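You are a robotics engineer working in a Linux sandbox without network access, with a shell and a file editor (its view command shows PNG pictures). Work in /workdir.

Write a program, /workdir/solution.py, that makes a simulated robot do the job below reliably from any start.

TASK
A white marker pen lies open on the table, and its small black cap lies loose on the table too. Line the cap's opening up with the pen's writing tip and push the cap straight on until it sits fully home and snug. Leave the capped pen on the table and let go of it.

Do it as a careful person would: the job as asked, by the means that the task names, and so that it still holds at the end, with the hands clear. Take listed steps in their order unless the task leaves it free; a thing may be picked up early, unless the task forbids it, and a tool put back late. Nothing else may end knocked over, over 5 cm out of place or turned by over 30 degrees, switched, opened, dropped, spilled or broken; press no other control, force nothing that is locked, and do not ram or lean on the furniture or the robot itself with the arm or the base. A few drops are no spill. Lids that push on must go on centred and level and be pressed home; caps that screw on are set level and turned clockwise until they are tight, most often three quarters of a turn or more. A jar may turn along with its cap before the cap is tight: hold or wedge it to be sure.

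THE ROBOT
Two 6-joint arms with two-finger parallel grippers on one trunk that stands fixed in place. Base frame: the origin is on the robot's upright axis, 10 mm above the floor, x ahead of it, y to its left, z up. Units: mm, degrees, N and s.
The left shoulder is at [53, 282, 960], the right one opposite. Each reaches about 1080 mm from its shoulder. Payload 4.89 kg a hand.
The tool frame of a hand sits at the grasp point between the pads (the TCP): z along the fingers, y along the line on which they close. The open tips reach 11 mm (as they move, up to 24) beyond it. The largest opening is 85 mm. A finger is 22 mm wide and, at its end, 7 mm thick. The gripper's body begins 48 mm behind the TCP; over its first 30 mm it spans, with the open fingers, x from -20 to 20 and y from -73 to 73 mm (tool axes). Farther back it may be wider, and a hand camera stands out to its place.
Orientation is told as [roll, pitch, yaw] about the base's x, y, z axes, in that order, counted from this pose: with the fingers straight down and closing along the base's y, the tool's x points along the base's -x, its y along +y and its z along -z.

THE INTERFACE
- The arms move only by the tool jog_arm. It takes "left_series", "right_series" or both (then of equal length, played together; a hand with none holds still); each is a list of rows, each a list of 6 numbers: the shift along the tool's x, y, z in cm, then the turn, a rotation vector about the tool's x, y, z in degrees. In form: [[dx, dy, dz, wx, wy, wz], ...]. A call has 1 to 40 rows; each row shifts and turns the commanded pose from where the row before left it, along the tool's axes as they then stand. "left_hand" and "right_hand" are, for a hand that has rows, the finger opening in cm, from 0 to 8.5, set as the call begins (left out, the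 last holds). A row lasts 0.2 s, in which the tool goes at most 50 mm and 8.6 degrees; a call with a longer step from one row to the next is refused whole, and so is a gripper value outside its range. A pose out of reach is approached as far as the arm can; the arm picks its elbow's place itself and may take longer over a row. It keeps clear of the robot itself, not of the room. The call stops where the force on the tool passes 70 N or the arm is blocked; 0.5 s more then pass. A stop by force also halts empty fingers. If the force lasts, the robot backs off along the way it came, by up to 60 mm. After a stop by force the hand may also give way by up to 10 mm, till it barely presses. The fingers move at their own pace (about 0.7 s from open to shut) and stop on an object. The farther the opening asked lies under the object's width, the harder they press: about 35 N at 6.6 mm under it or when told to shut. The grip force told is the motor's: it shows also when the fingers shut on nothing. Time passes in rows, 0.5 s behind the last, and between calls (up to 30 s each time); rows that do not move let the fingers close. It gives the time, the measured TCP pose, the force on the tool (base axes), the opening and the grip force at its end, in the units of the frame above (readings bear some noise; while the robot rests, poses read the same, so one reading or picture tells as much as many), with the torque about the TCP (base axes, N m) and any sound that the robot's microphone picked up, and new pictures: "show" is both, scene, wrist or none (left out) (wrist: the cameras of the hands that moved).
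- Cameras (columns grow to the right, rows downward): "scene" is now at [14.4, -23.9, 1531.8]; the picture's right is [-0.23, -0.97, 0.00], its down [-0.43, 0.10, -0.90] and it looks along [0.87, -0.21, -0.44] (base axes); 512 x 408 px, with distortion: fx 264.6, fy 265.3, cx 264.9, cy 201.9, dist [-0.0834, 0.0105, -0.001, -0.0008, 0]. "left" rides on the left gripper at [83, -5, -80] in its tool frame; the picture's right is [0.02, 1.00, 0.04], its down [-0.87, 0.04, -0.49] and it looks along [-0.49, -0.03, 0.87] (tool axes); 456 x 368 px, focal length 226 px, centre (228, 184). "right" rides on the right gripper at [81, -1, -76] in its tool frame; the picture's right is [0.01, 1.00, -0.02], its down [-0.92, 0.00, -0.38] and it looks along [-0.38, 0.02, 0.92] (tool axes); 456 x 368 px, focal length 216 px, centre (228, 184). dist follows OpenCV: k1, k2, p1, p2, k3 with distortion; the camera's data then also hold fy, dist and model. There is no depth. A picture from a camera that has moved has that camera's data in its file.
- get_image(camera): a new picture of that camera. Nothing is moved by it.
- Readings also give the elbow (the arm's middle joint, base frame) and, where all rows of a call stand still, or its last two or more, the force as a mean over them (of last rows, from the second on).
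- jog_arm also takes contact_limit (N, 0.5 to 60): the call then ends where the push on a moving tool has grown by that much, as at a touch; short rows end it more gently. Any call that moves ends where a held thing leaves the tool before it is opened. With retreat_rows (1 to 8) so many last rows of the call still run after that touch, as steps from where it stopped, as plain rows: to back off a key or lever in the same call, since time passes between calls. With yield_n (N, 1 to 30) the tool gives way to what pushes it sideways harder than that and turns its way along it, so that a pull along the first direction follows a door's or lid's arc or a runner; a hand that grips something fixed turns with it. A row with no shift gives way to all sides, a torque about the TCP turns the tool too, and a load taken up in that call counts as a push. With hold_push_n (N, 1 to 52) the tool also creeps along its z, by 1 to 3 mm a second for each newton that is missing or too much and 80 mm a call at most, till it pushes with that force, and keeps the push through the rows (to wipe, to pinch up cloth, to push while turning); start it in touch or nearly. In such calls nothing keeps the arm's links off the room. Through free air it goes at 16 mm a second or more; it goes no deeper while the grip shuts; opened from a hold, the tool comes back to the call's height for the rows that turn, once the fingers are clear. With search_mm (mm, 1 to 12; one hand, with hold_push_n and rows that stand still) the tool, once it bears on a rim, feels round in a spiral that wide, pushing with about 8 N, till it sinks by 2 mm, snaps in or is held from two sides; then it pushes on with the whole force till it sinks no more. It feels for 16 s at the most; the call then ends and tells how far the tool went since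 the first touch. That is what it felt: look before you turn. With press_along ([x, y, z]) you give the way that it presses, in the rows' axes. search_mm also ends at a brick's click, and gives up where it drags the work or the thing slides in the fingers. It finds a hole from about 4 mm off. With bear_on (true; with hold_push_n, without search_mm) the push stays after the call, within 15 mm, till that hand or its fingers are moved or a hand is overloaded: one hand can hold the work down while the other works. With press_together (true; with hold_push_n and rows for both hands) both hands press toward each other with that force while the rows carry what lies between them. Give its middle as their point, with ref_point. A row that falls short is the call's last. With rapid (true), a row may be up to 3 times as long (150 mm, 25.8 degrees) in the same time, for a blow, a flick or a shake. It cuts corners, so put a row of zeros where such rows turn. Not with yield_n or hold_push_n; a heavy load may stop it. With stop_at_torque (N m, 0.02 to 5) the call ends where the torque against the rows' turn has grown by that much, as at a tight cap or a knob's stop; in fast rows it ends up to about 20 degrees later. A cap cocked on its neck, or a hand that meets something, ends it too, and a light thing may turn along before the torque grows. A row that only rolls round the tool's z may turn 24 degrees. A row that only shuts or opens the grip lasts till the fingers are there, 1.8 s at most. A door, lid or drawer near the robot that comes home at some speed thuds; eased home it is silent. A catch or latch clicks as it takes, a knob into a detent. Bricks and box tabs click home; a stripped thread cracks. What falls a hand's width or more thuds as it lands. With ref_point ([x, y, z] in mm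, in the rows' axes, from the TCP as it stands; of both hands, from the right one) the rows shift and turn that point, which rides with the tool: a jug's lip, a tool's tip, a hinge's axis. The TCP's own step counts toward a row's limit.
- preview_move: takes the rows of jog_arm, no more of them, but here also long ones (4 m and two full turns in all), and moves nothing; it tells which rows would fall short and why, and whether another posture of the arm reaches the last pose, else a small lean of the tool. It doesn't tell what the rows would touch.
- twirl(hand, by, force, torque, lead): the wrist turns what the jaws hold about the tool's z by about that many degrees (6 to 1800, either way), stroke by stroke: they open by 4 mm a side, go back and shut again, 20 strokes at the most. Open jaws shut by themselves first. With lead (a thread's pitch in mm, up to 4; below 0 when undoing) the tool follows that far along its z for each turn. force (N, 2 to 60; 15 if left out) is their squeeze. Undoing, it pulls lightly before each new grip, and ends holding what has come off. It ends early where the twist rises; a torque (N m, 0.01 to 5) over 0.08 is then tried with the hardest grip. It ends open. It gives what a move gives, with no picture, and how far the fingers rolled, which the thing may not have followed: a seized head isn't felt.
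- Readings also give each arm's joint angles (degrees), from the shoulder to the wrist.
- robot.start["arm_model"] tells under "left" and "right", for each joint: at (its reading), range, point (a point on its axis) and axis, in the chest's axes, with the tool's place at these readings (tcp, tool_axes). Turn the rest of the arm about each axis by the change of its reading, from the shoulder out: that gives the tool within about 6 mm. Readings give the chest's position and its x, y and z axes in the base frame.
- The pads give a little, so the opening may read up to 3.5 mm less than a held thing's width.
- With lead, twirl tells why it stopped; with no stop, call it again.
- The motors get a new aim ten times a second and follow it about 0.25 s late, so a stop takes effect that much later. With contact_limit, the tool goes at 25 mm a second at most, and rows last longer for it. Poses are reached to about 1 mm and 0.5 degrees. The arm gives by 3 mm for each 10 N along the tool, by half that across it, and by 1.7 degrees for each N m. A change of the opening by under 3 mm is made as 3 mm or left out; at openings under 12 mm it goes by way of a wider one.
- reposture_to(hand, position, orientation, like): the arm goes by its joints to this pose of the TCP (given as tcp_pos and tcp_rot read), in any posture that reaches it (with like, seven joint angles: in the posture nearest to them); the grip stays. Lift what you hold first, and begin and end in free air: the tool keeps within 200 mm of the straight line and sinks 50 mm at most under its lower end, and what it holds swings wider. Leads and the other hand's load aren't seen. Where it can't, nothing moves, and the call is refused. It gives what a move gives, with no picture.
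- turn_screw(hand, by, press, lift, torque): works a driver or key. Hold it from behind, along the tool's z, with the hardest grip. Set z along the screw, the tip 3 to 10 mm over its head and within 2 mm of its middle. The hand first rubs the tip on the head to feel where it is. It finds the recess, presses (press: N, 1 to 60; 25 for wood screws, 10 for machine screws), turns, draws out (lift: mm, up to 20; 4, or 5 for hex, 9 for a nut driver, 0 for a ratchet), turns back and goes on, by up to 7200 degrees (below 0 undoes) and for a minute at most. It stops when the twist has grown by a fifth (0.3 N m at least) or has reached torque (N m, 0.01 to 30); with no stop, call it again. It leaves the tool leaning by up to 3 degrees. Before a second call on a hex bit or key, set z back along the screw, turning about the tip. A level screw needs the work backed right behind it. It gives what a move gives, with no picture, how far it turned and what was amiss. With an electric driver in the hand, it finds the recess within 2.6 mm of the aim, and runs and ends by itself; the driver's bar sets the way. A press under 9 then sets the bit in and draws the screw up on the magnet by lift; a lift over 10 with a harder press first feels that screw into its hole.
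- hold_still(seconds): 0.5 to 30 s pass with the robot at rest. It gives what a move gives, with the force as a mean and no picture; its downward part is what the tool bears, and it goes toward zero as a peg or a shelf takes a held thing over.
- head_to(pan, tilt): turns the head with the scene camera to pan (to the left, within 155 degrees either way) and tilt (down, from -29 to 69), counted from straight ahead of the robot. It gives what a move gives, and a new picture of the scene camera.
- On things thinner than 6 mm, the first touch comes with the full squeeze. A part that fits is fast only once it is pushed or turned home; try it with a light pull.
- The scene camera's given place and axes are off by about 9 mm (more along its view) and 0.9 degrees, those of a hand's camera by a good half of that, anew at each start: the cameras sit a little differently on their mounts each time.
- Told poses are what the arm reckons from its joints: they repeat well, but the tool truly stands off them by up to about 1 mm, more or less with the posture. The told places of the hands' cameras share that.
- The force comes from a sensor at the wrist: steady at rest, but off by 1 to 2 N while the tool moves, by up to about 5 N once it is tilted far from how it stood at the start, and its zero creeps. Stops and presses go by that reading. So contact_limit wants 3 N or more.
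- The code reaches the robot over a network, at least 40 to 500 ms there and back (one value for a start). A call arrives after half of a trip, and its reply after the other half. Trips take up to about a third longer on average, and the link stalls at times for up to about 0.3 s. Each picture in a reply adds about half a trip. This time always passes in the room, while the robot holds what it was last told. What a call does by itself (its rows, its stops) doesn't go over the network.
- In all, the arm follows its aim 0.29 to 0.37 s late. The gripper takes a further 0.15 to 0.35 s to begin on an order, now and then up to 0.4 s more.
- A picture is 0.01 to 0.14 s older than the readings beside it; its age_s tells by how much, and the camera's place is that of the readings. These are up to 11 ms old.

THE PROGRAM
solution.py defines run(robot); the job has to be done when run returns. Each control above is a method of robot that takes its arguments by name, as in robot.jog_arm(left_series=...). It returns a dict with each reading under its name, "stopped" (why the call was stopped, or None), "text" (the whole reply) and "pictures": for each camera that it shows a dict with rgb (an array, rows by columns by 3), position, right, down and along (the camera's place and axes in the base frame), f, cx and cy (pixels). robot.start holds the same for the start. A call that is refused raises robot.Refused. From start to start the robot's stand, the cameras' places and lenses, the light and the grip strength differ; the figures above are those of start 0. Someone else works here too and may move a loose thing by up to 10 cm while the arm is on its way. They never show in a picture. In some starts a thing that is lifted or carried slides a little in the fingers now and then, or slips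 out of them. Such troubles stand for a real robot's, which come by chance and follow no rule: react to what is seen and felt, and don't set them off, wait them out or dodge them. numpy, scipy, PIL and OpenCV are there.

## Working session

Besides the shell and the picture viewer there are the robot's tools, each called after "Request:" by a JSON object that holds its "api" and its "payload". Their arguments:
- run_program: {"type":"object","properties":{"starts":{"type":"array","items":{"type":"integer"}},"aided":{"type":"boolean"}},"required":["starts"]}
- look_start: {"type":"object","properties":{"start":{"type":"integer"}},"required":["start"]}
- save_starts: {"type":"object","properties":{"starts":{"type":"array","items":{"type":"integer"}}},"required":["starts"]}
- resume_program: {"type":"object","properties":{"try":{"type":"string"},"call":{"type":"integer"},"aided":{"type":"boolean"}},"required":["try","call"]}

Start 0 reads:
time_s: 0.0
left_tcp_pos: [584.1, 260.3, 1092.7]
left_tcp_rot: [-0.1, 0.0, 0.0]
left_force: [0.0, 0.0, 0.0]
left_moment: [0.0, 0.0, 0.0]
left_finger_gap: 85.0
left_grasp_force: 0.0
left_joint angles: [2.8, 5.7, 0.0, 91.4, 97.1, 89.9, 2.7]
left_elbow: [102.1, 411.0, 1383.1]
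right_tcp_pos: [500.3, -253.0, 1088.1]
right_tcp_rot: [0.0, 0.0, 0.0]
right_force: [0.0, 0.0, 0.0]
right_moment: [0.0, 0.0, 0.0]
right_finger_gap: 85.0
right_grasp_force: 0.0
right_joint angles: [4.2, -5.0, 0.0, 102.7, 97.8, 90.0, 4.2]
right_elbow: [23.1, -415.8, 1383.1]
chest position: [0.1, -0.1, 960.0]
chest axes: [[1.0, 0.0, 0.0], [0.0, 1.0, 0.0], [0.0, 0.0, 1.0]]
head pan, tilt: [-13.4, 26.3]
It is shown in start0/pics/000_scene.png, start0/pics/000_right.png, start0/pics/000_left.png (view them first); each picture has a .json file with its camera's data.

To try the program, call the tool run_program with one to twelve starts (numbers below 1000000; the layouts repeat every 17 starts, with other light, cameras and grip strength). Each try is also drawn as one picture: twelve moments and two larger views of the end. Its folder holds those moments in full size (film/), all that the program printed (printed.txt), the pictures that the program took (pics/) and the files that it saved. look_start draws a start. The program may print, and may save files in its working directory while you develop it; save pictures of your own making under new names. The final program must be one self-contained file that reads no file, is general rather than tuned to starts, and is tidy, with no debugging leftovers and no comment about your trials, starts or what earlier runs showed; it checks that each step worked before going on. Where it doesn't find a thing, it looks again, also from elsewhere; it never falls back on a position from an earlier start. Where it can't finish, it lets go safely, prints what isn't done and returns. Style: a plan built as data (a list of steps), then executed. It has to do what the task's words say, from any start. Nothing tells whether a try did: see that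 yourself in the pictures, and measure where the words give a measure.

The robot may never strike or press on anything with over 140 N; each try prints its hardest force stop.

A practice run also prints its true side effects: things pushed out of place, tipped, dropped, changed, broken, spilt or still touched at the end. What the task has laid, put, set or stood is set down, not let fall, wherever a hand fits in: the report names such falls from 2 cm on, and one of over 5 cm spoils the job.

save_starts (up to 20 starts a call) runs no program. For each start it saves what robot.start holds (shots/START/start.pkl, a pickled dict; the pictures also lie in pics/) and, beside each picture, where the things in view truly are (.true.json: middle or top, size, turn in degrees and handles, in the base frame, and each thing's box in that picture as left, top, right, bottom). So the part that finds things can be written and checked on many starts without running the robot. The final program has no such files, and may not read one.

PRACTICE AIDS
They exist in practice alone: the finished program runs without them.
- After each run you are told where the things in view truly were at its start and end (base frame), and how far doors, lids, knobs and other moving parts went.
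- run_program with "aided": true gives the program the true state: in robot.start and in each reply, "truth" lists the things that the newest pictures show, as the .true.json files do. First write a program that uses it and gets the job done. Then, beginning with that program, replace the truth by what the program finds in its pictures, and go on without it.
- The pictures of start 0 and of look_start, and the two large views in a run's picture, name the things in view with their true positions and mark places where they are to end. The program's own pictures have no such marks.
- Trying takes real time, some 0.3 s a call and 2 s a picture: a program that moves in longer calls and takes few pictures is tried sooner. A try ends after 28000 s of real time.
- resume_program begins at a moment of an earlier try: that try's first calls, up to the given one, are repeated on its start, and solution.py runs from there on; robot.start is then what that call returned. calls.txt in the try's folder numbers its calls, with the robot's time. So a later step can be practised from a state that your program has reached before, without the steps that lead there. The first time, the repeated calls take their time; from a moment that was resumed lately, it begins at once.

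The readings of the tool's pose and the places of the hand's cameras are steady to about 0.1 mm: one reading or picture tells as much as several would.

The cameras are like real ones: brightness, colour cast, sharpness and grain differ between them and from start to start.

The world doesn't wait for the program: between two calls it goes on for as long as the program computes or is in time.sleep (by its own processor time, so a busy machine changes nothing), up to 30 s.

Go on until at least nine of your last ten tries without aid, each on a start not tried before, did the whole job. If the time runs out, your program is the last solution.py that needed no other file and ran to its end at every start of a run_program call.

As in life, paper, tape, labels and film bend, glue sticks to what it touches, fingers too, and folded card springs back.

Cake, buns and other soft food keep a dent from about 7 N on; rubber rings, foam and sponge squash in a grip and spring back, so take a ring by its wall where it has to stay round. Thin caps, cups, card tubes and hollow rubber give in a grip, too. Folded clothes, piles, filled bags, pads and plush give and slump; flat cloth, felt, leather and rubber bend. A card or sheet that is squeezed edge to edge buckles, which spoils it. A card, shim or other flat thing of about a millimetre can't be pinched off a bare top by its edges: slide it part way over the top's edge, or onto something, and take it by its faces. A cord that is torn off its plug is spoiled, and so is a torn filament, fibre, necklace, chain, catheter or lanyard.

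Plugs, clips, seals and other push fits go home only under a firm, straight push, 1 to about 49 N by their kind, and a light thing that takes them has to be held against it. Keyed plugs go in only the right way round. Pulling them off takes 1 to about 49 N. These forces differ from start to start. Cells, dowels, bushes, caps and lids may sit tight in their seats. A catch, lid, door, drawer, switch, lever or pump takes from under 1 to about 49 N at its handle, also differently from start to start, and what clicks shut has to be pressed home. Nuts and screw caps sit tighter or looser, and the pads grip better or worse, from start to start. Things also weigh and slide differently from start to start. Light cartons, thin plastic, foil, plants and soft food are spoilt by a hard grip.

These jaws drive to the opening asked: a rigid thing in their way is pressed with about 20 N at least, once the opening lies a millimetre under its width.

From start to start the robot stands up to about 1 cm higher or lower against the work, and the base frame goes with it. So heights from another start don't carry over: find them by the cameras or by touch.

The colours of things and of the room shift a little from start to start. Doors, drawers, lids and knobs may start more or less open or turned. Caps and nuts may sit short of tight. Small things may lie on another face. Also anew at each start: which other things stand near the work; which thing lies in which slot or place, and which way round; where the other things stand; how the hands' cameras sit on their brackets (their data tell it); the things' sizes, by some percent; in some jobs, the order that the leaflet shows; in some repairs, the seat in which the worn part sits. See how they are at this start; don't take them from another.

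```bash
cd /workdir; ls -laR . | head -50; cat start0/pics/*.json; nproc; python3 -V
```

```text
.:
total 16
drwxr-xr-x  4 agent agent 4096 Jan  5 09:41 .
drwxr-xr-x 22 root  root  4096 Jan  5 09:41 ..
drwxr-xr-x  2 agent agent 4096 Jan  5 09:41 pics
drwxr-xr-x  3 agent agent 4096 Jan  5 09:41 start0

./pics:
total 8
drwxr-xr-x 2 agent agent 4096 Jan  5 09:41 .
drwxr-xr-x 4 agent agent 4096 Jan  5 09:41 ..

./start0:
total 12
drwxr-xr-x 3 agent agent 4096 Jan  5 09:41 .
drwxr-xr-x 4 agent agent 4096 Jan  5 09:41 ..
drwxr-xr-x 2 agent agent 4096 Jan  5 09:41 pics

./start0/pics:
total 696
drwxr-xr-x 2 agent agent   4096 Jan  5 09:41 .
drwxr-xr-x 3 agent agent   4096 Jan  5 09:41 ..
-rw-r--r-- 1 agent agent    197 Jan  1  1970 000_left.json
-rw-r--r-- 1 agent agent 214242 Jan  1  1970 000_left.png
-rw-r--r-- 1 agent agent    198 Jan  1  1970 000_right.json
-rw-r--r-- 1 agent agent 190175 Jan  1  1970 000_right.png
-rw-r--r-- 1 agent agent    275 Jan  1  1970 000_scene.json
-rw-r--r-- 1 agent agent 280296 Jan  1  1970 000_scene.png
{"position": [502.2, 255.6, 1173.0], "right": [-0.0209, 0.9988, -0.0433], "down": [0.8725, 0.0394, 0.487], "along": [0.4882, -0.0276, -0.8723], "f": 225.8, "cx": 228.0, "cy": 184.0, "age_s": 0.088}{"position": [419.5, -254.6, 1163.8], "right": [-0.0059, 0.9998, 0.0178], "down": [0.9241, -0.0013, 0.3822], "along": [0.3822, 0.0188, -0.9239], "f": 216.1, "cx": 228.0, "cy": 184.0, "age_s": 0.093}{"position": [14.4, -23.9, 1531.8], "right": [-0.2313, -0.9729, 0.0], "down": [-0.4317, 0.1026, -0.8962], "along": [0.8719, -0.2073, -0.4437], "f": 264.6, "cx": 264.9, "cy": 201.9, "fy": 265.3, "dist": [-0.0834, 0.0105, -0.001, -0.0008, 0], "model": "radial", "age_s": 0.104}2
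Python 3.13.15
```

View /workdir/start0/pics/000_scene.png

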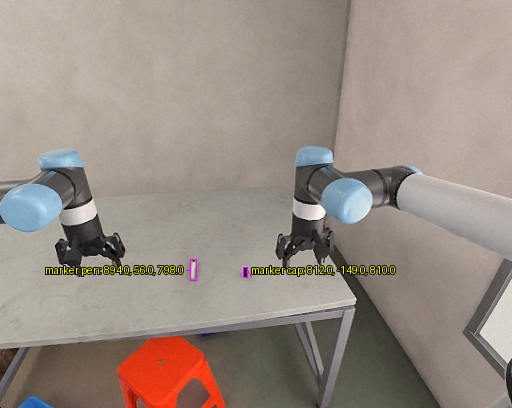

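View /workdir/start0/pics/000_right.png

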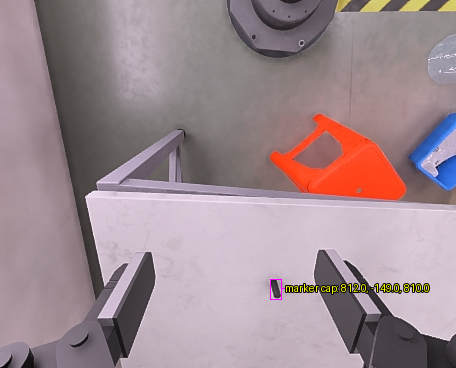

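View /workdir/start0/pics/000_left.png

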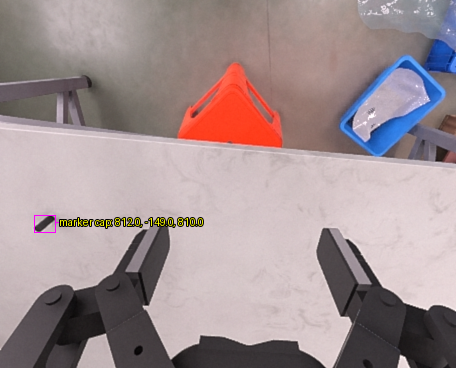

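Request:
{"api": "save_starts", "payload": {"starts": [0,1,2,3,4,5,6,7,8,9,10,11,12,13,14,15,16,17,18,19]}}

```text
shots/0: start.pkl, pics/000_scene.true.json, pics/000_right.true.json, pics/000_left.true.json
shots/1: start.pkl, pics/000_scene.true.json, pics/000_right.true.json, pics/000_left.true.json
shots/2: start.pkl, pics/000_scene.true.json, pics/000_right.true.json, pics/000_left.true.json
shots/3: start.pkl, pics/000_scene.true.json, pics/000_right.true.json, pics/000_left.true.json
shots/4: start.pkl, pics/000_scene.true.json, pics/000_right.true.json, pics/000_left.true.json
shots/5: start.pkl, pics/000_scene.true.json, pics/000_right.true.json, pics/000_left.true.json
shots/6: start.pkl, pics/000_scene.true.json, pics/000_right.true.json, pics/000_left.true.json
shots/7: start.pkl, pics/000_scene.true.json, pics/000_right.true.json, pics/000_left.true.json
shots/8: start.pkl, pics/000_scene.true.json, pics/000_right.true.json, pics/000_left.true.json
shots/9: start.pkl, pics/000_scene.true.json, pics/000_right.true.json, pics/000_left.true.json
shots/10: start.pkl, pics/000_scene.true.json, pics/000_right.true.json, pics/000_left.true.json
shots/11: start.pkl, pics/000_scene.true.json, pics/000_right.true.json, pics/000_left.true.json
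shots/12: start.pkl, pics/000_scene.true.json, pics/000_right.true.json, pics/000_left.true.json
shots/13: start.pkl, pics/000_scene.true.json, pics/000_right.true.json, pics/000_left.true.json
shots/14: start.pkl, pics/000_scene.true.json, pics/000_right.true.json, pics/000_left.true.json
shots/15: start.pkl, pics/000_scene.true.json, pics/000_right.true.json, pics/000_left.true.json
shots/16: start.pkl, pics/000_scene.true.json, pics/000_right.true.json, pics/000_left.true.json
shots/17: start.pkl, pics/000_scene.true.json, pics/000_right.true.json, pics/000_left.true.json
shots/18: start.pkl, pics/000_scene.true.json, pics/000_right.true.json, pics/000_left.true.json
shots/19: start.pkl, pics/000_scene.true.json, pics/000_right.true.json, pics/000_left.true.json
```

```bash
cd /workdir; ls shots/0 shots/0/pics; cat shots/0/pics/*.true.json; python3 -c "
import pickle,json
s=pickle.load(open('shots/0/start.pkl','rb'))
for k,v in s.items():
    if k!='pictures': print(k,':',v)
print({k:(v if k!='rgb' else v.shape) for k,v in s['pictures']['scene'].items()})
for i in range(20):
    s=pickle.load(open(f'shots/{i}/start.pkl','rb'))
    print(i,s['left_tcp_pos'],s['right_tcp_pos'],s['left_tcp_rot'],s['right_tcp_rot'],s['chest position'],s['head pan, tilt'])
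    print(open(f'shots/{i}/pics/000_scene.true.json').read())
"
```

```text
shots/0:
pics
start.pkl

shots/0/pics:
000_left.json
000_left.png
000_left.true.json
000_right.json
000_right.png
000_right.true.json
000_scene.json
000_scene.png
000_scene.true.json
{"time_s": 0.0, "things": [{"name": "marker pen", "centre": [894.0, 56.0, 798.0], "size": [16.0, 16.0, 123.0], "yaw": -95.0, "tilt": 90, "foot_top_z": [789.0, 807.0]}, {"name": "marker cap", "centre": [812.0, -149.0, 810.0], "size": [16.0, 16.0, 40.0], "yaw": -159.0, "tilt": 0, "foot_top_z": [790.0, 830.0], "box": [34, 215, 55, 232]}]}{"time_s": 0.0, "things": [{"name": "marker pen", "centre": [894.0, 56.0, 798.0], "size": [16.0, 16.0, 123.0], "yaw": -95.0, "tilt": 90, "foot_top_z": [789.0, 807.0]}, {"name": "marker cap", "centre": [812.0, -149.0, 810.0], "size": [16.0, 16.0, 40.0], "yaw": -159.0, "tilt": 0, "foot_top_z": [790.0, 830.0], "box": [270, 279, 281, 299]}]}{"time_s": 0.0, "things": [{"name": "marker pen", "centre": [894.0, 56.0, 798.0], "size": [16.0, 16.0, 123.0], "yaw": -95.0, "tilt": 90, "foot_top_z": [789.0, 807.0], "box": [190, 259, 196, 280]}, {"name": "marker cap", "centre": [812.0, -149.0, 810.0], "size": [16.0, 16.0, 40.0], "yaw": -159.0, "tilt": 0, "foot_top_z": [790.0, 830.0], "box": [243, 267, 247, 277]}]}stopped : None
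text : time_s: 0.0
left_tcp_pos: [584.1, 260.3, 1092.7]
left_tcp_rot: [-0.1, 0.0, 0.0]
left_force: [0.0, 0.0, 0.0]
left_moment: [0.0, 0.0, 0.0]
left_finger_gap: 85.0
left_grasp_force: 0.0
left_joint angles: [2.8, 5.7, 0.0, 91.4, 97.1, 89.9, 2.7]
left_elbow: [102.1, 411.0, 1383.1]
right_tcp_pos: [500.3, -253.0, 1088.1]
right_tcp_rot: [0.0, 0.0, 0.0]
right_force: [0.0, 0.0, 0.0]
right_moment: [0.0, 0.0, 0.0]
right_finger_gap: 85.0
right_grasp_force: 0.0
right_joint angles: [4.2, -5.0, 0.0, 102.7, 97.8, 90.0, 4.2]
right_elbow: [23.1, -415.8, 1383.1]
chest position: [0.1, -0.1, 960.0]
chest axes: [[1.0, 0.0, 0.0], [0.0, 1.0, 0.0], [0.0, 0.0, 1.0]]
head pan, tilt: [-13.4, 26.3]
time_s : 0.0
left_tcp_pos : [584.1, 260.3, 1092.7]
left_tcp_rot : [-0.1, 0.0, 0.0]
left_force : [0.0, 0.0, 0.0]
left_moment : [0.0, 0.0, 0.0]
left_finger_gap : 85.0
left_grasp_force : 0.0
left_joint angles : [2.8, 5.7, 0.0, 91.4, 97.1, 89.9, 2.7]
left_elbow : [102.1, 411.0, 1383.1]
right_tcp_pos : [500.3, -253.0, 1088.1]
right_tcp_rot : [0.0, 0.0, 0.0]
right_force : [0.0, 0.0, 0.0]
right_moment : [0.0, 0.0, 0.0]
right_finger_gap : 85.0
right_grasp_force : 0.0
right_joint angles : [4.2, -5.0, 0.0, 102.7, 97.8, 90.0, 4.2]
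right_elbow : [23.1, -415.8, 1383.1]
chest position : [0.1, -0.1, 960.0]
chest axes : [[1.0, 0.0, 0.0], [0.0, 1.0, 0.0], [0.0, 0.0, 1.0]]
head pan, tilt : [-13.4, 26.3]
arm_model : {'left': {'at': [2.77, 5.68, 0.0, 91.4, 97.12, 89.94, 2.74], 'range': [[-170.0, 170.0], [-95.0, 112.0], [0.0, 0.0], [2.0, 164.0], [-66.0, 273.0], [-170.0, 170.0], [-175.0, 175.0]], 'point': [[60.0, 420.0, 0.0], [53.3, 282.2, 0.0], [53.3, 282.2, 0.0], [101.7, 411.0, 422.9], [490.2, 392.1, 374.6], [484.1, 265.3, 374.6], [584.0, 260.3, 274.6]], 'axis': [[0.0, 0.0, -1.0], [0.0484, 0.9988, 0.0], [0.0, 0.0, 0.0], [0.0484, 0.9988, 0.0], [-0.0484, -0.9988, 0.0], [0.9988, -0.0484, 0.0006], [-0.0005, 0.0011, 1.0]], 'slides': [False, False, False, False, False, False, False], 'tcp': [584.1, 260.2, 132.6], 'tool_axes': [[-1.0, 0.0006, -0.0005], [0.0006, 1.0, -0.0011], [0.0005, -0.0011, -1.0]]}, 'right': {'at': [4.23, -4.96, 0.0, 102.75, 97.76, 90.0, 4.23], 'range': [[-170.0, 170.0], [-95.0, 112.0], [0.0, 0.0], [2.0, 164.0], [-66.0, 273.0], [-170.0, 170.0], [-175.0, 175.0]], 'point': [[60.0, -420.0, 0.0], [49.8, -282.4, 0.0], [49.8, -282.4, 0.0], [22.8, -415.7, 423.4], [410.2, -387.1, 370.3], [400.8, -260.4, 370.3], [500.5, -253.1, 270.3]], 'axis': [[0.0, 0.0, 1.0], [-0.0738, 0.9973, 0.0], [0.0, 0.0, 0.0], [-0.0738, 0.9973, 0.0], [0.0738, -0.9973, 0.0], [-0.9973, -0.0738, 0.0004], [-0.0004, 0.0, -1.0]], 'slides': [False, False, False, False, False, False, False], 'tcp': [500.4, -253.1, 128.2], 'tool_axes': [[-1.0, 0.0, 0.0004], [0.0, 1.0, 0.0], [-0.0004, 0.0, -1.0]]}}
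{'position': array([  14.4,  -23.9, 1531.8]), 'right': array([-0.2313, -0.9729,  0.    ]), 'down': array([-0.4317,  0.1026, -0.8962]), 'along': array([ 0.8719, -0.2073, -0.4437]), 'f': 264.6, 'cx': 264.9, 'cy': 201.9, 'fy': 265.3, 'dist': array([-0.0834,  0.0105, -0.001 , -0.0008,  0.    ]), 'model': 'radial', 'age_s': 0.104, 'rgb': (408, 512, 3)}
0 [584.1, 260.3, 1092.7] [500.3, -253.0, 1088.1] [-0.1, 0.0, 0.0] [0.0, 0.0, 0.0] [0.1, -0.1, 960.0] [-13.4, 26.3]
{"time_s": 0.0, "things": [{"name": "marker pen", "centre": [894.0, 56.0, 798.0], "size": [16.0, 16.0, 123.0], "yaw": -95.0, "tilt": 90, "foot_top_z": [789.0, 807.0], "box": [190, 259, 196, 280]}, {"name": "marker cap", "centre": [812.0, -149.0, 810.0], "size": [16.0, 16.0, 40.0], "yaw": -159.0, "tilt": 0, "foot_top_z": [790.0, 830.0], "box": [243, 267, 247, 277]}]}
1 [536.6, 161.1, 1035.5] [653.3, -343.4, 1110.2] [0.0, 0.1, 0.0] [0.0, 0.1, 0.0] [0.1, 0.0, 960.1] [-4.4, 48.4]
{"time_s": 0.0, "things": [{"name": "marker pen", "centre": [856.0, 30.0, 814.0], "size": [16.0, 16.0, 123.0], "yaw": -92.0, "tilt": 90, "foot_top_z": [805.0, 823.0], "box": [236, 152, 241, 174]}, {"name": "marker cap", "centre": [782.0, -156.0, 826.0], "size": [16.0, 16.0, 40.0], "yaw": -134.0, "tilt": 0, "foot_top_z": [806.0, 846.0], "box": [288, 164, 293, 175]}]}
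2 [619.9, 136.3, 1023.9] [667.0, -364.9, 1087.6] [0.1, -0.2, -0.2] [0.0, -0.1, 0.0] [0.1, -0.1, 960.1] [-15.5, 51.6]
{"time_s": 0.0, "things": [{"name": "marker pen", "centre": [894.0, 7.0, 809.0], "size": [16.0, 16.0, 123.0], "yaw": -94.0, "tilt": 90, "foot_top_z": [800.0, 818.0], "box": [190, 124, 195, 142]}, {"name": "marker cap", "centre": [806.0, -191.0, 821.0], "size": [16.0, 16.0, 40.0], "yaw": 127.0, "tilt": 0, "foot_top_z": [801.0, 841.0], "box": [240, 130, 244, 139]}]}
3 [622.6, 309.6, 1074.4] [531.5, -177.8, 1018.0] [-0.1, 0.0, 0.0] [0.0, 0.0, 0.1] [-0.0, -0.1, 959.9] [-8.6, 33.9]
{"time_s": 0.0, "things": [{"name": "marker pen", "centre": [862.0, 222.0, 804.0], "size": [16.0, 16.0, 123.0], "yaw": -85.0, "tilt": 90, "foot_top_z": [795.0, 813.0], "box": [179, 235, 183, 253]}, {"name": "marker cap", "centre": [823.0, 13.0, 816.0], "size": [16.0, 16.0, 40.0], "yaw": 126.0, "tilt": 0, "foot_top_z": [796.0, 836.0], "box": [224, 237, 228, 246]}]}
4 [604.1, 200.0, 1064.9] [657.9, -367.1, 1019.3] [0.0, -0.1, 0.0] [0.0, 0.0, 0.0] [0.1, -0.2, 960.0] [-24.5, 31.1]
{"time_s": 0.0, "things": [{"name": "marker pen", "centre": [862.0, -24.0, 808.0], "size": [16.0, 16.0, 123.0], "yaw": -97.0, "tilt": 90, "foot_top_z": [799.0, 817.0], "box": [178, 238, 182, 256]}, {"name": "marker cap", "centre": [787.0, -206.0, 820.0], "size": [16.0, 16.0, 40.0], "yaw": -159.0, "tilt": 0, "foot_top_z": [800.0, 840.0], "box": [218, 239, 222, 248]}]}
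5 [626.6, 285.0, 1022.8] [534.2, -170.0, 1051.6] [0.0, 0.0, 0.0] [0.0, 0.1, -0.1] [-0.1, -0.0, 960.0] [10.2, 47.6]
{"time_s": 0.0, "things": [{"name": "marker pen", "centre": [840.0, 183.0, 807.0], "size": [16.0, 16.0, 123.0], "yaw": -87.0, "tilt": 90, "foot_top_z": [798.0, 816.0], "box": [252, 143, 259, 166]}, {"name": "marker cap", "centre": [802.0, -13.0, 819.0], "size": [16.0, 16.0, 40.0], "yaw": -146.0, "tilt": 0, "foot_top_z": [799.0, 839.0], "box": [305, 158, 311, 169]}]}
6 [575.3, 278.5, 1052.6] [523.6, -201.5, 1052.7] [0.0, -0.1, 0.0] [0.0, 0.0, -0.1] [0.0, 0.1, 960.2] [-2.7, 29.1]
{"time_s": 0.0, "things": [{"name": "marker pen", "centre": [862.0, 108.0, 800.0], "size": [16.0, 16.0, 123.0], "yaw": -93.0, "tilt": 90, "foot_top_z": [791.0, 809.0], "box": [212, 264, 220, 287]}, {"name": "marker cap", "centre": [779.0, -84.0, 812.0], "size": [16.0, 16.0, 40.0], "yaw": 159.0, "tilt": 0, "foot_top_z": [792.0, 832.0], "box": [266, 281, 271, 292]}]}
7 [615.3, 269.1, 1082.3] [682.6, -253.0, 1053.5] [0.0, 0.0, 0.1] [-0.1, 0.0, 0.0] [-0.1, -0.1, 960.2] [16.2, 27.5]
{"time_s": 0.0, "things": [{"name": "marker pen", "centre": [880.0, 109.0, 802.0], "size": [16.0, 16.0, 123.0], "yaw": -88.0, "tilt": 90, "foot_top_z": [793.0, 811.0], "box": [288, 242, 294, 258]}, {"name": "marker cap", "centre": [823.0, -88.0, 814.0], "size": [16.0, 16.0, 40.0], "yaw": 153.0, "tilt": 0, "foot_top_z": [794.0, 834.0], "box": [330, 257, 335, 267]}]}
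8 [532.8, 176.8, 1051.3] [599.2, -253.2, 1109.2] [0.0, 0.0, 0.1] [0.0, 0.1, 0.0] [-0.1, 0.0, 959.9] [-4.3, 48.0]
{"time_s": 0.0, "things": [{"name": "marker pen", "centre": [899.0, 40.0, 806.0], "size": [16.0, 16.0, 123.0], "yaw": -91.0, "tilt": 90, "foot_top_z": [797.0, 816.0], "box": [229, 152, 233, 169]}, {"name": "marker cap", "centre": [837.0, -174.0, 818.0], "size": [16.0, 16.0, 40.0], "yaw": 174.0, "tilt": 0, "foot_top_z": [798.0, 838.0], "box": [276, 159, 280, 169]}]}
9 [594.5, 159.5, 1055.5] [514.8, -220.7, 1114.9] [0.1, 0.0, -0.1] [0.1, 0.1, 0.0] [-0.0, 0.0, 960.1] [13.6, 36.5]
{"time_s": 0.0, "things": [{"name": "marker pen", "centre": [845.0, 38.0, 816.0], "size": [16.0, 16.0, 123.0], "yaw": -95.0, "tilt": 90, "foot_top_z": [807.0, 825.0], "box": [293, 220, 301, 240]}, {"name": "marker cap", "centre": [772.0, -151.0, 828.0], "size": [16.0, 16.0, 40.0], "yaw": 168.0, "tilt": 0, "foot_top_z": [808.0, 848.0], "box": [342, 240, 348, 251]}]}
10 [572.8, 214.4, 1050.3] [559.0, -286.6, 1078.5] [0.0, 0.0, 0.0] [-0.1, 0.0, 0.0] [-0.1, 0.0, 960.0] [1.9, 25.9]
{"time_s": 0.0, "things": [{"name": "marker pen", "centre": [881.0, 17.0, 814.0], "size": [16.0, 16.0, 123.0], "yaw": -97.0, "tilt": 90, "foot_top_z": [805.0, 823.0], "box": [253, 240, 259, 256]}, {"name": "marker cap", "centre": [798.0, -160.0, 826.0], "size": [16.0, 16.0, 40.0], "yaw": 117.0, "tilt": 0, "foot_top_z": [806.0, 846.0], "box": [290, 253, 294, 261]}]}
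11 [603.9, 302.4, 1105.7] [483.9, -281.2, 1075.3] [0.0, 0.0, 0.0] [0.2, 0.2, 0.1] [-0.1, -0.1, 960.1] [-1.3, 27.1]
{"time_s": 0.0, "things": [{"name": "marker pen", "centre": [886.0, 75.0, 816.0], "size": [16.0, 16.0, 123.0], "yaw": -93.0, "tilt": 90, "foot_top_z": [807.0, 825.0], "box": [232, 259, 239, 283]}, {"name": "marker cap", "centre": [822.0, -125.0, 828.0], "size": [16.0, 16.0, 40.0], "yaw": -155.0, "tilt": 0, "foot_top_z": [808.0, 848.0], "box": [290, 272, 295, 283]}]}
12 [574.1, 219.4, 1096.6] [512.3, -227.2, 1088.1] [0.0, 0.0, 0.0] [0.0, 0.0, 0.0] [-0.0, 0.1, 959.8] [-13.3, 28.9]
{"time_s": 0.0, "things": [{"name": "marker pen", "centre": [880.0, 112.0, 799.0], "size": [16.0, 16.0, 123.0], "yaw": -88.0, "tilt": 90, "foot_top_z": [790.0, 808.0], "box": [170, 261, 174, 283]}, {"name": "marker cap", "centre": [829.0, -84.0, 811.0], "size": [16.0, 16.0, 40.0], "yaw": 176.0, "tilt": 0, "foot_top_z": [791.0, 831.0], "box": [220, 265, 224, 275]}]}
13 [665.9, 233.5, 1048.6] [510.4, -230.6, 1082.5] [0.0, -0.1, -0.1] [0.0, -0.1, 0.1] [0.1, -0.1, 960.1] [-1.9, 34.5]
{"time_s": 0.0, "things": [{"name": "marker pen", "centre": [893.0, 49.0, 803.0], "size": [16.0, 16.0, 123.0], "yaw": -91.0, "tilt": 90, "foot_top_z": [794.0, 813.0], "box": [243, 214, 247, 232]}, {"name": "marker cap", "centre": [821.0, -147.0, 815.0], "size": [16.0, 16.0, 40.0], "yaw": -132.0, "tilt": 0, "foot_top_z": [795.0, 835.0], "box": [286, 224, 290, 233]}]}
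14 [525.0, 196.3, 1109.4] [624.9, -332.8, 1030.0] [0.0, 0.1, 0.0] [0.0, 0.0, 0.0] [-0.2, -0.0, 960.1] [-9.7, 43.6]
{"time_s": 0.0, "things": [{"name": "marker pen", "centre": [844.0, 45.0, 814.0], "size": [16.0, 16.0, 123.0], "yaw": -95.0, "tilt": 90, "foot_top_z": [805.0, 823.0], "box": [214, 179, 219, 197]}, {"name": "marker cap", "centre": [758.0, -160.0, 826.0], "size": [16.0, 16.0, 40.0], "yaw": -127.0, "tilt": 0, "foot_top_z": [806.0, 846.0], "box": [262, 187, 266, 197]}]}
15 [557.7, 207.1, 1069.8] [510.5, -230.7, 1106.4] [0.0, -0.1, 0.0] [-0.1, -0.1, 0.1] [-0.0, 0.1, 960.0] [-17.4, 54.4]
{"time_s": 0.0, "things": [{"name": "marker pen", "centre": [873.0, 47.0, 805.0], "size": [16.0, 16.0, 123.0], "yaw": -95.0, "tilt": 90, "foot_top_z": [796.0, 814.0], "box": [180, 148, 185, 167]}, {"name": "marker cap", "centre": [802.0, -137.0, 817.0], "size": [16.0, 16.0, 40.0], "yaw": 161.0, "tilt": 0, "foot_top_z": [797.0, 837.0], "box": [224, 152, 228, 161]}]}
16 [647.3, 183.5, 1041.7] [596.1, -255.6, 1069.9] [0.0, -0.1, -0.1] [0.1, 0.0, 0.0] [-0.1, 0.1, 960.1] [2.3, 42.6]
{"time_s": 0.0, "things": [{"name": "marker pen", "centre": [879.0, 77.0, 816.0], "size": [16.0, 16.0, 123.0], "yaw": -92.0, "tilt": 90, "foot_top_z": [807.0, 826.0], "box": [228, 172, 236, 194]}, {"name": "marker cap", "centre": [801.0, -129.0, 828.0], "size": [16.0, 16.0, 40.0], "yaw": 127.0, "tilt": 0, "foot_top_z": [808.0, 848.0], "box": [286, 188, 292, 200]}]}
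17 [534.0, 171.8, 1112.6] [633.2, -378.9, 1010.9] [0.0, 0.0, 0.1] [0.0, 0.0, 0.0] [0.1, -0.1, 959.8] [-2.9, 29.6]
{"time_s": 0.0, "things": [{"name": "marker pen", "centre": [894.0, 56.0, 798.0], "size": [16.0, 16.0, 123.0], "yaw": -95.0, "tilt": 90, "foot_top_z": [789.0, 807.0], "box": [237, 247, 244, 268]}, {"name": "marker cap", "centre": [812.0, -148.0, 810.0], "size": [16.0, 16.0, 40.0], "yaw": -159.0, "tilt": 0, "foot_top_z": [790.0, 830.0], "box": [294, 261, 300, 272]}]}
18 [537.9, 157.7, 1088.0] [685.0, -400.1, 1035.1] [0.1, -0.1, 0.0] [0.0, 0.0, 0.0] [0.0, -0.0, 960.0] [6.5, 52.3]
{"time_s": 0.0, "things": [{"name": "marker pen", "centre": [856.0, 30.0, 814.0], "size": [16.0, 16.0, 123.0], "yaw": -92.0, "tilt": 90, "foot_top_z": [805.0, 823.0], "box": [273, 128, 280, 148]}, {"name": "marker cap", "centre": [782.0, -156.0, 826.0], "size": [16.0, 16.0, 40.0], "yaw": -134.0, "tilt": 0, "foot_top_z": [806.0, 846.0], "box": [321, 145, 327, 156]}]}
19 [541.9, 144.3, 1092.6] [542.2, -279.5, 1034.3] [-0.1, 0.1, 0.0] [0.0, 0.0, 0.0] [-0.0, 0.1, 960.1] [-18.2, 26.1]
{"time_s": 0.0, "things": [{"name": "marker pen", "centre": [894.0, 7.0, 809.0], "size": [16.0, 16.0, 123.0], "yaw": -94.0, "tilt": 90, "foot_top_z": [800.0, 818.0], "box": [178, 274, 183, 294]}, {"name": "marker cap", "centre": [806.0, -191.0, 821.0], "size": [16.0, 16.0, 40.0], "yaw": 127.0, "tilt": 0, "foot_top_z": [801.0, 841.0], "box": [228, 279, 233, 289]}]}
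```

```bash
cd /workdir; mkdir -p my; python3 -c "
import pickle,json,numpy as np
from PIL import Image
for g in range(3):
    ims=[pickle.load(open(f'shots/{i}/start.pkl','rb'))['pictures']['scene']['rgb'] for i in range(g*6,g*6+6)]
    print([i.shape for i in ims])
    Image.fromarray(np.vstack([np.hstack(ims[:3]),np.hstack(ims[3:])])).save(f'my/scenes{g}.png')
"
```

```text
[(408, 512, 3), (408, 512, 3), (408, 512, 3), (408, 512, 3), (408, 512, 3), (408, 512, 3)]
[(408, 512, 3), (408, 512, 3), (408, 512, 3), (408, 512, 3), (408, 512, 3), (408, 512, 3)]
[(408, 512, 3), (408, 512, 3), (408, 512, 3), (408, 512, 3), (408, 512, 3), (408, 512, 3)]
```

View /workdir/my/scenes0.png

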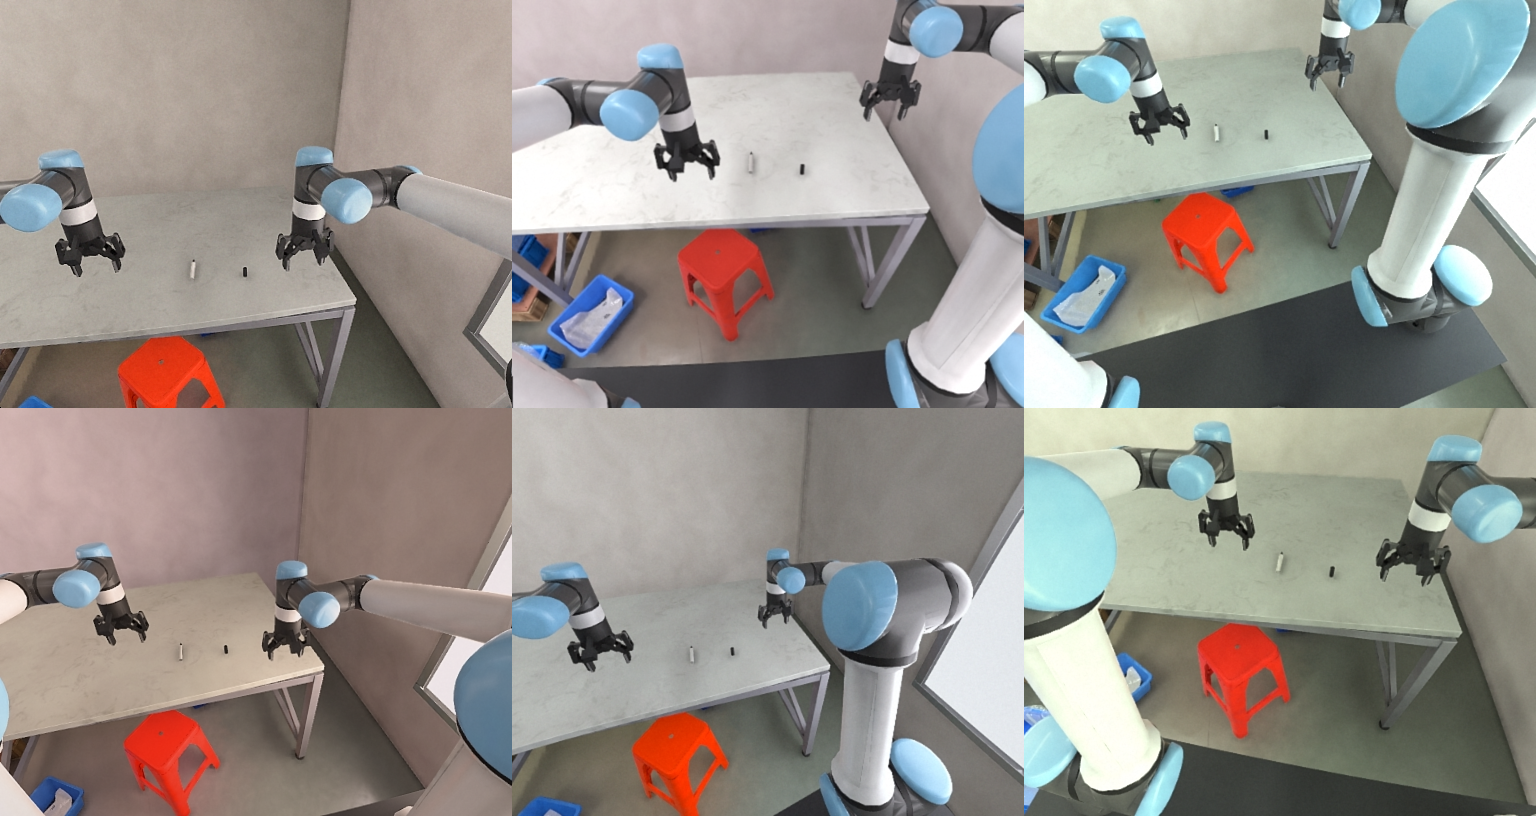

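View /workdir/my/scenes1.png

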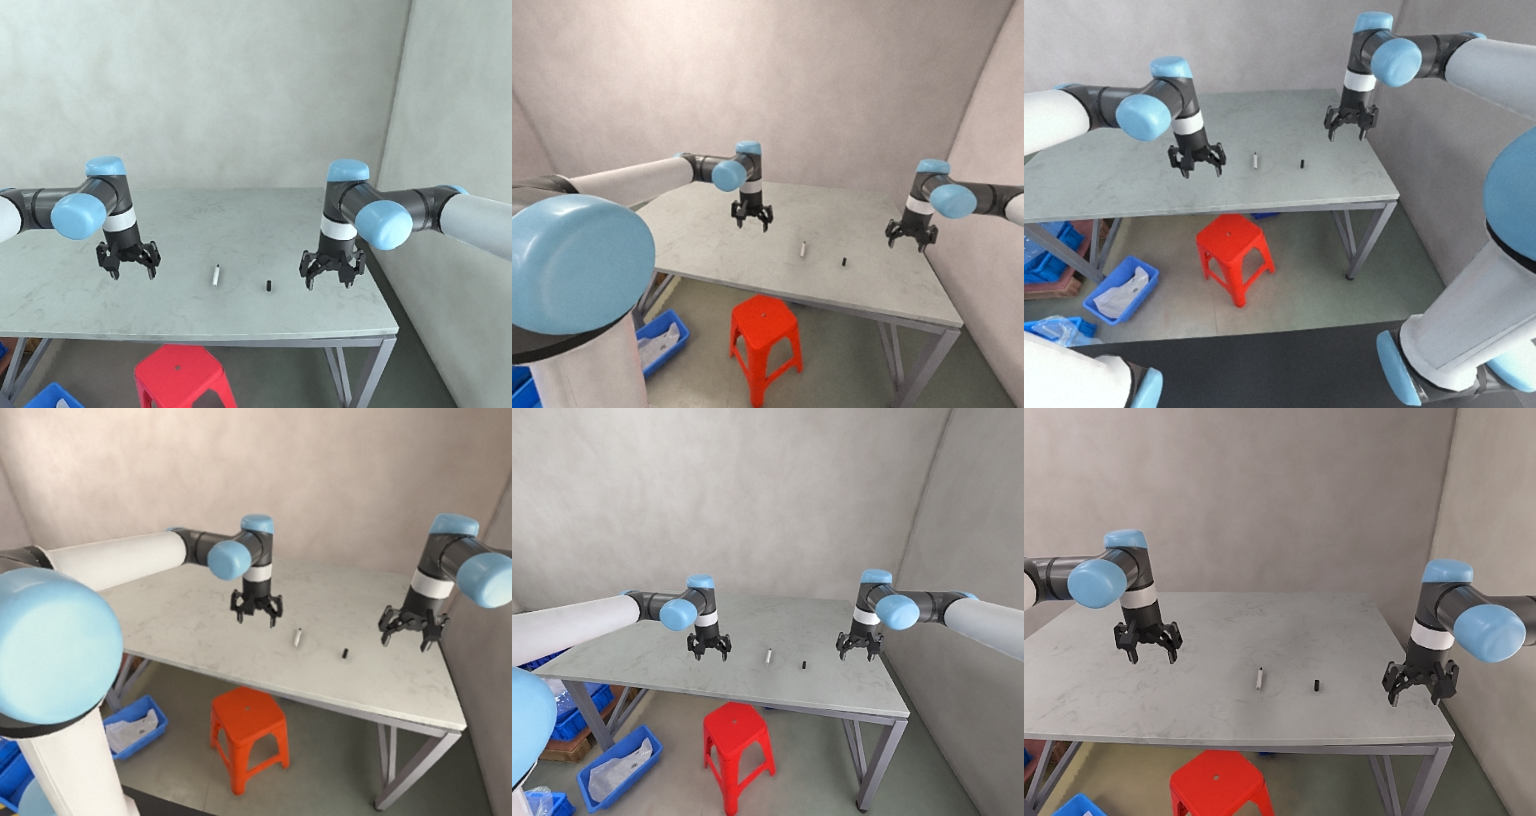

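View /workdir/my/scenes2.png

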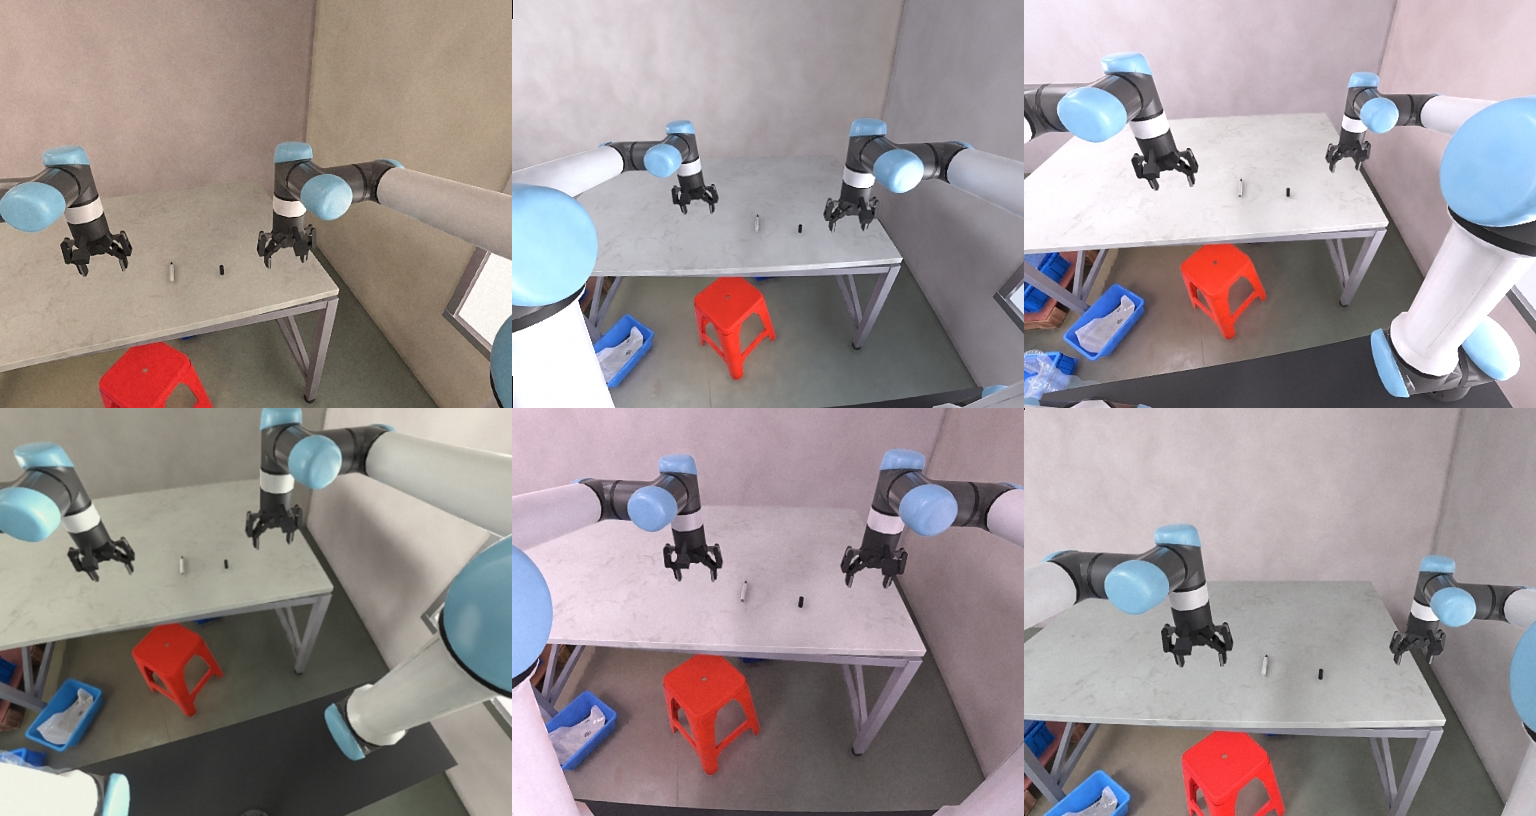

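```bash
cd /workdir; cat > lib0.py <<'EOF'
import numpy as np, pickle
from scipy.spatial.transform import Rotation as Rot
R0=np.diag([-1.,1.,-1.])
def rpy(r): return Rot.from_euler('xyz',r,degrees=True).as_matrix()@R0
class Bot:
    def __init__(s,robot):
        s.r=robot; s.st=dict(robot.start); s.log=[]
    def upd(s,o):
        s.st.update(o); s.log.append(o); return o
    def pose(s,h): return np.array(s.st[h+'_tcp_pos'],float), rpy(s.st[h+'_tcp_rot'])
    def rows(s,h,p,R,n):
        p0,Ra=s.pose(h); w=Rot.from_matrix(Ra.T@R).as_rotvec()
        out=[]
        for i in range(n):
            Ri=Ra@Rot.from_rotvec(w*i/n).as_matrix()
            out.append([float(v) for v in np.r_[Ri.T@(np.array(p)-p0)/n/10, np.degrees(w)/n]])
        return out
    def nrows(s,h,p,R,step,ang):
        p0,Ra=s.pose(h)
        return int(max(1,np.ceil(np.linalg.norm(np.array(p)-p0)/step),np.ceil(np.degrees(Rot.from_matrix(Ra.T@R).magnitude())/ang)))
    def move(s,goals,step=35,ang=7,**kw):
        n=min(40,max(s.nrows(h,*g,step,ang) for h,g in goals.items()))
        a={h+'_series':s.rows(h,*g,n) for h,g in goals.items()}
        o=s.upd(s.r.jog_arm(**a,**kw))
        for h,g in goals.items():
            p,R=s.pose(h)
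            print(round(o['time_s'],1),h,'at',p,o[h+'_tcp_rot'],'err',np.round(p-g[0],1),round(np.degrees(Rot.from_matrix(R.T@g[1]).magnitude()),2),'F',o[h+'_force'],'gap',o[h+'_finger_gap'],o[h+'_grasp_force'],o['stopped'],o[h+'_joint angles'])
        return o
    def save(s): pickle.dump(s.log,open('log.pkl','wb'))
EOF
cat lib0.py > solution.py; cat >> solution.py <<'EOF'
def run(robot):
    b=Bot(robot)
    print(robot.start['truth'])
    T={t['name']:t for t in (robot.start['truth']['things'] if isinstance(robot.start['truth'],dict) else robot.start['truth'])}
    pen=np.array(T['marker pen']['centre']); cap=np.array(T['marker cap']['centre'])
    o=b.move({'left':(pen+[0,0,130],R0)},show='wrist')
    print(o['text'])
    b.move({'left':(pen+[10,0,40],R0)},show='wrist')
    b.move({'left':(pen+[70,0,25],R0)},show='wrist')
    b.move({'left':(pen+[20,0,25],rpy([0,0,-90]))},show='wrist')
    b.move({'left':(pen+[20,-50,25],rpy([0,0,-90]))},show='wrist')
    b.move({'left':(pen+[-100,200,200],R0)})
    b.move({'right':(cap+[0,0,130],R0)},show='wrist')
    b.move({'right':(cap+[70,0,40],R0)},show='wrist')
    b.move({'right':(cap+[0,0,40],R0)},show='wrist')
    b.move({'right':(cap+[0,0,10],R0)},show='both')
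    b.save()
EOF
```

```text
(no output)
```

Request:
{"api": "run_program", "payload": {"starts": [0], "aided": true}}

```text
start 0: the program ran to its end; ended at 21 s after 10 calls; force stops 0; side effects: none; picture: runs/002_start0/film.png
truly, at the start (base frame, mm): marker pen middle [894.0, 56.0, 798.0], turned -95.0 degrees; marker cap middle [812.0, -149.0, 810.0], turned -159.0 degrees
truly, at the end (base frame, mm): marker pen middle [894.0, 56.0, 798.0], turned -95.0 degrees; marker cap middle [812.0, -149.0, 810.0], turned -159.0 degrees
[790.0, 830.0]}]
3.3 left at [884.9  61.  931. ] [-0.1, -0.1, 0.0] err [-9.1  5.   3. ] 0.14 F [-0.2, 0.3, 0.3] gap 85.0 0.1 None [14.9, 74.2, 0.0, 1.4, 75.7, 89.9, 14.9]
time_s: 3.3
left_tcp_pos: [884.9, 61.0, 931.0]
left_tcp_rot: [-0.1, -0.1, 0.0]
left_force: [-0.2, 0.3, 0.3]
left_moment: [-0.04, -0.04, -0.01]
left_finger_gap: 85.0
left_grasp_force: 0.1
left_joint angles: [14.9, 74.2, 0.0, 1.4, 75.7, 89.9, 14.9]
left_elbow: [453.1, 307.9, 1075.0]
left hand out of reach, approached as far as the arm can: row 12 (row 12: joint 3 at its end (1 is at the shoulder); short by 11.0 mm and 0.0 degrees)
right_tcp_pos: [500.5, -253.0, 1088.0]
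right_tcp_rot: [0.0, 0.0, 0.0]
right_force: [0.0, 0.2, -0.6]
right_moment: [-0.06, -0.03, 0.02]
right_finger_gap: 85.0
right_grasp_force: 0.0
right_joint angles: [4.2, -5.0, 0.0, 102.8, 97.8, 90.0, 4.2]
right_elbow: [23.1, -415.8, 1383.1]
left joints allow a turn about the tool's z of: [190.0, -160.0]
chest position: [0.3, -0.1, 960.0]
chest axes: [[1.0, -0.0001, -0.0002], [0.0001, 1.0, 0.0], [0.0002, 0.0, 1.0]]
head pan, tilt: [-13.4, 26.3]
4.9 left at [903.3  56.8 839.1] [-0.1, -0.2, 0.0] err [-0.7  0.8  1.1] 0.22 F [-0.4, -0.2, 0.5] gap 85.0 0.2 None [14.9, 79.8, 0.0, 3.6, 83.5, 90.0, 14.9]
6.1 left at [904.3  56.7 838.2] [-0.1, -0.3, 0.0] err [-59.7   0.7  15.2] 0.32 F [-0.3, 0.2, 0.3] gap 85.0 0.1 None [14.9, 80.4, 0.0, 2.4, 83.1, 90.0, 14.9]
8.8 left at [906.9  57.3 829.6] [0.3, -0.4, -48.5] err [-7.1  1.3  6.6] 41.5 F [-0.4, 0.0, 0.8] gap 85.0 0.0 None [14.8, 81.6, 0.0, 1.3, 83.4, 90.0, -33.7]
10.1 left at [906.2  54.5 828.9] [0.3, -0.5, -51.8] err [-7.8 48.5  5.9] 38.21 F [0.0, 0.4, 0.5] gap 85.0 0.0 None [15.0, 81.7, 0.0, 1.1, 83.5, 90.0, -36.8]
12.9 left at [794.2 255.9 997.9] [-0.2, 0.1, 0.0] err [ 0.2 -0.1 -0.1] 0.22 F [-0.4, 0.3, 0.3] gap 85.0 0.0 None [2.3, 36.6, 0.0, 62.5, 99.0, 89.8, 2.2]
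16.0 right at [ 811.2 -149.5  939.5] [-0.1, 0.2, 0.0] err [-0.8 -0.5 -0.5] 0.22 F [-0.1, 0.5, -0.1] gap 85.0 0.0 None [10.1, 45.5, 0.0, 55.7, 101.0, 90.0, 10.1]
17.9 right at [ 882.8 -149.1  850.2] [0.0, 0.1, 0.0] err [ 0.8 -0.1  0.2] 0.1 F [-0.3, -0.1, -0.2] gap 85.0 0.1 None [9.3, 60.9, 0.0, 40.0, 100.8, 90.0, 9.3]
19.5 right at [ 811.9 -149.   849.6] [0.1, -0.2, 0.0] err [-0.1  0.  -0.4] 0.22 F [0.5, 0.2, 0.1] gap 85.0 0.0 None [10.2, 49.4, 0.0, 62.3, 112.0, 90.0, 10.2]
20.8 right at [ 812.2 -148.6  820.5] [0.0, -0.1, 0.0] err [0.2 0.4 0.5] 0.1 F [0.3, 0.1, 0.2] gap 85.0 0.1 None [10.2, 51.3, 0.0, 63.4, 114.8, 90.0, 10.2]
```

```bash
cd /workdir; ls runs/002_start0 runs/002_start0/pics; cat runs/002_start0/calls.txt; head -c 600 runs/002_start0/printed.txt; cat > sheet.py <<'EOF'
import sys,glob,numpy as np
from PIL import Image, ImageDraw
out=sys.argv[1]; cols=int(sys.argv[2]); sc=float(sys.argv[3]); fs=sys.argv[4:]
ims=[Image.open(f).convert('RGB') for f in fs]
w=max(i.width for i in ims); h=max(i.height for i in ims); w=int(w*sc);h=int(h*sc)
S=Image.new('RGB',(w*cols,h*((len(ims)+cols-1)//cols)))
for k,(i,f) in enumerate(zip(ims,fs)):
    i=i.resize((int(i.width*sc),int(i.height*sc)),Image.BICUBIC); ImageDraw.Draw(i).text((3,3),f[-38:],fill=(255,0,0))
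    S.paste(i,(w*(k%cols),h*(k//cols)))
S.save(out)
EOF
python3 sheet.py my/a.png 3 1.1 runs/002_start0/pics/*[t].png
```

```text
runs/002_start0:
calls.txt
film
film.png
log.pkl
pics
printed.txt
solution.py

runs/002_start0/pics:
000_left.json
000_left.png
000_right.json
000_right.png
000_scene.json
000_scene.png
001_left.json
001_left.png
002_left.json
002_left.png
003_left.json
003_left.png
005_left.json
005_left.png
006_left.json
006_left.png
009_right.json
009_right.png
010_right.json
010_right.png
011_right.json
011_right.png
013_right.json
013_right.png
013_scene.json
013_scene.png
1 3.3 s jog_arm
2 4.9 s jog_arm
3 6.1 s jog_arm
4 8.8 s jog_arm
5 10.1 s jog_arm
6 12.9 s jog_arm
7 16.0 s jog_arm
8 17.9 s jog_arm
9 19.5 s jog_arm
10 20.8 s jog_arm
[{'name': 'marker pen', 'centre': [894.0, 56.0, 798.0], 'size': [16.0, 16.0, 123.0], 'yaw': -95.0, 'tilt': 90, 'foot_top_z': [789.0, 807.0]}, {'name': 'marker cap', 'centre': [812.0, -149.0, 810.0], 'size': [16.0, 16.0, 40.0], 'yaw': -159.0, 'tilt': 0, 'foot_top_z': [790.0, 830.0]}]
3.3 left at [884.9  61.  931. ] [-0.1, -0.1, 0.0] err [-9.1  5.   3. ] 0.14 F [-0.2, 0.3, 0.3] gap 85.0 0.1 None [14.9, 74.2, 0.0, 1.4, 75.7, 89.9, 14.9]
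time_s: 3.3
left_tcp_pos: [884.9, 61.0, 931.0]
left_tcp_rot: [-0.1, -0.1, 0.0]
left_force: [-0.2, 0.3, 0.3]
left_moment: [-0.04, -0.04, -0.01]
left_finger_gap: 85
```

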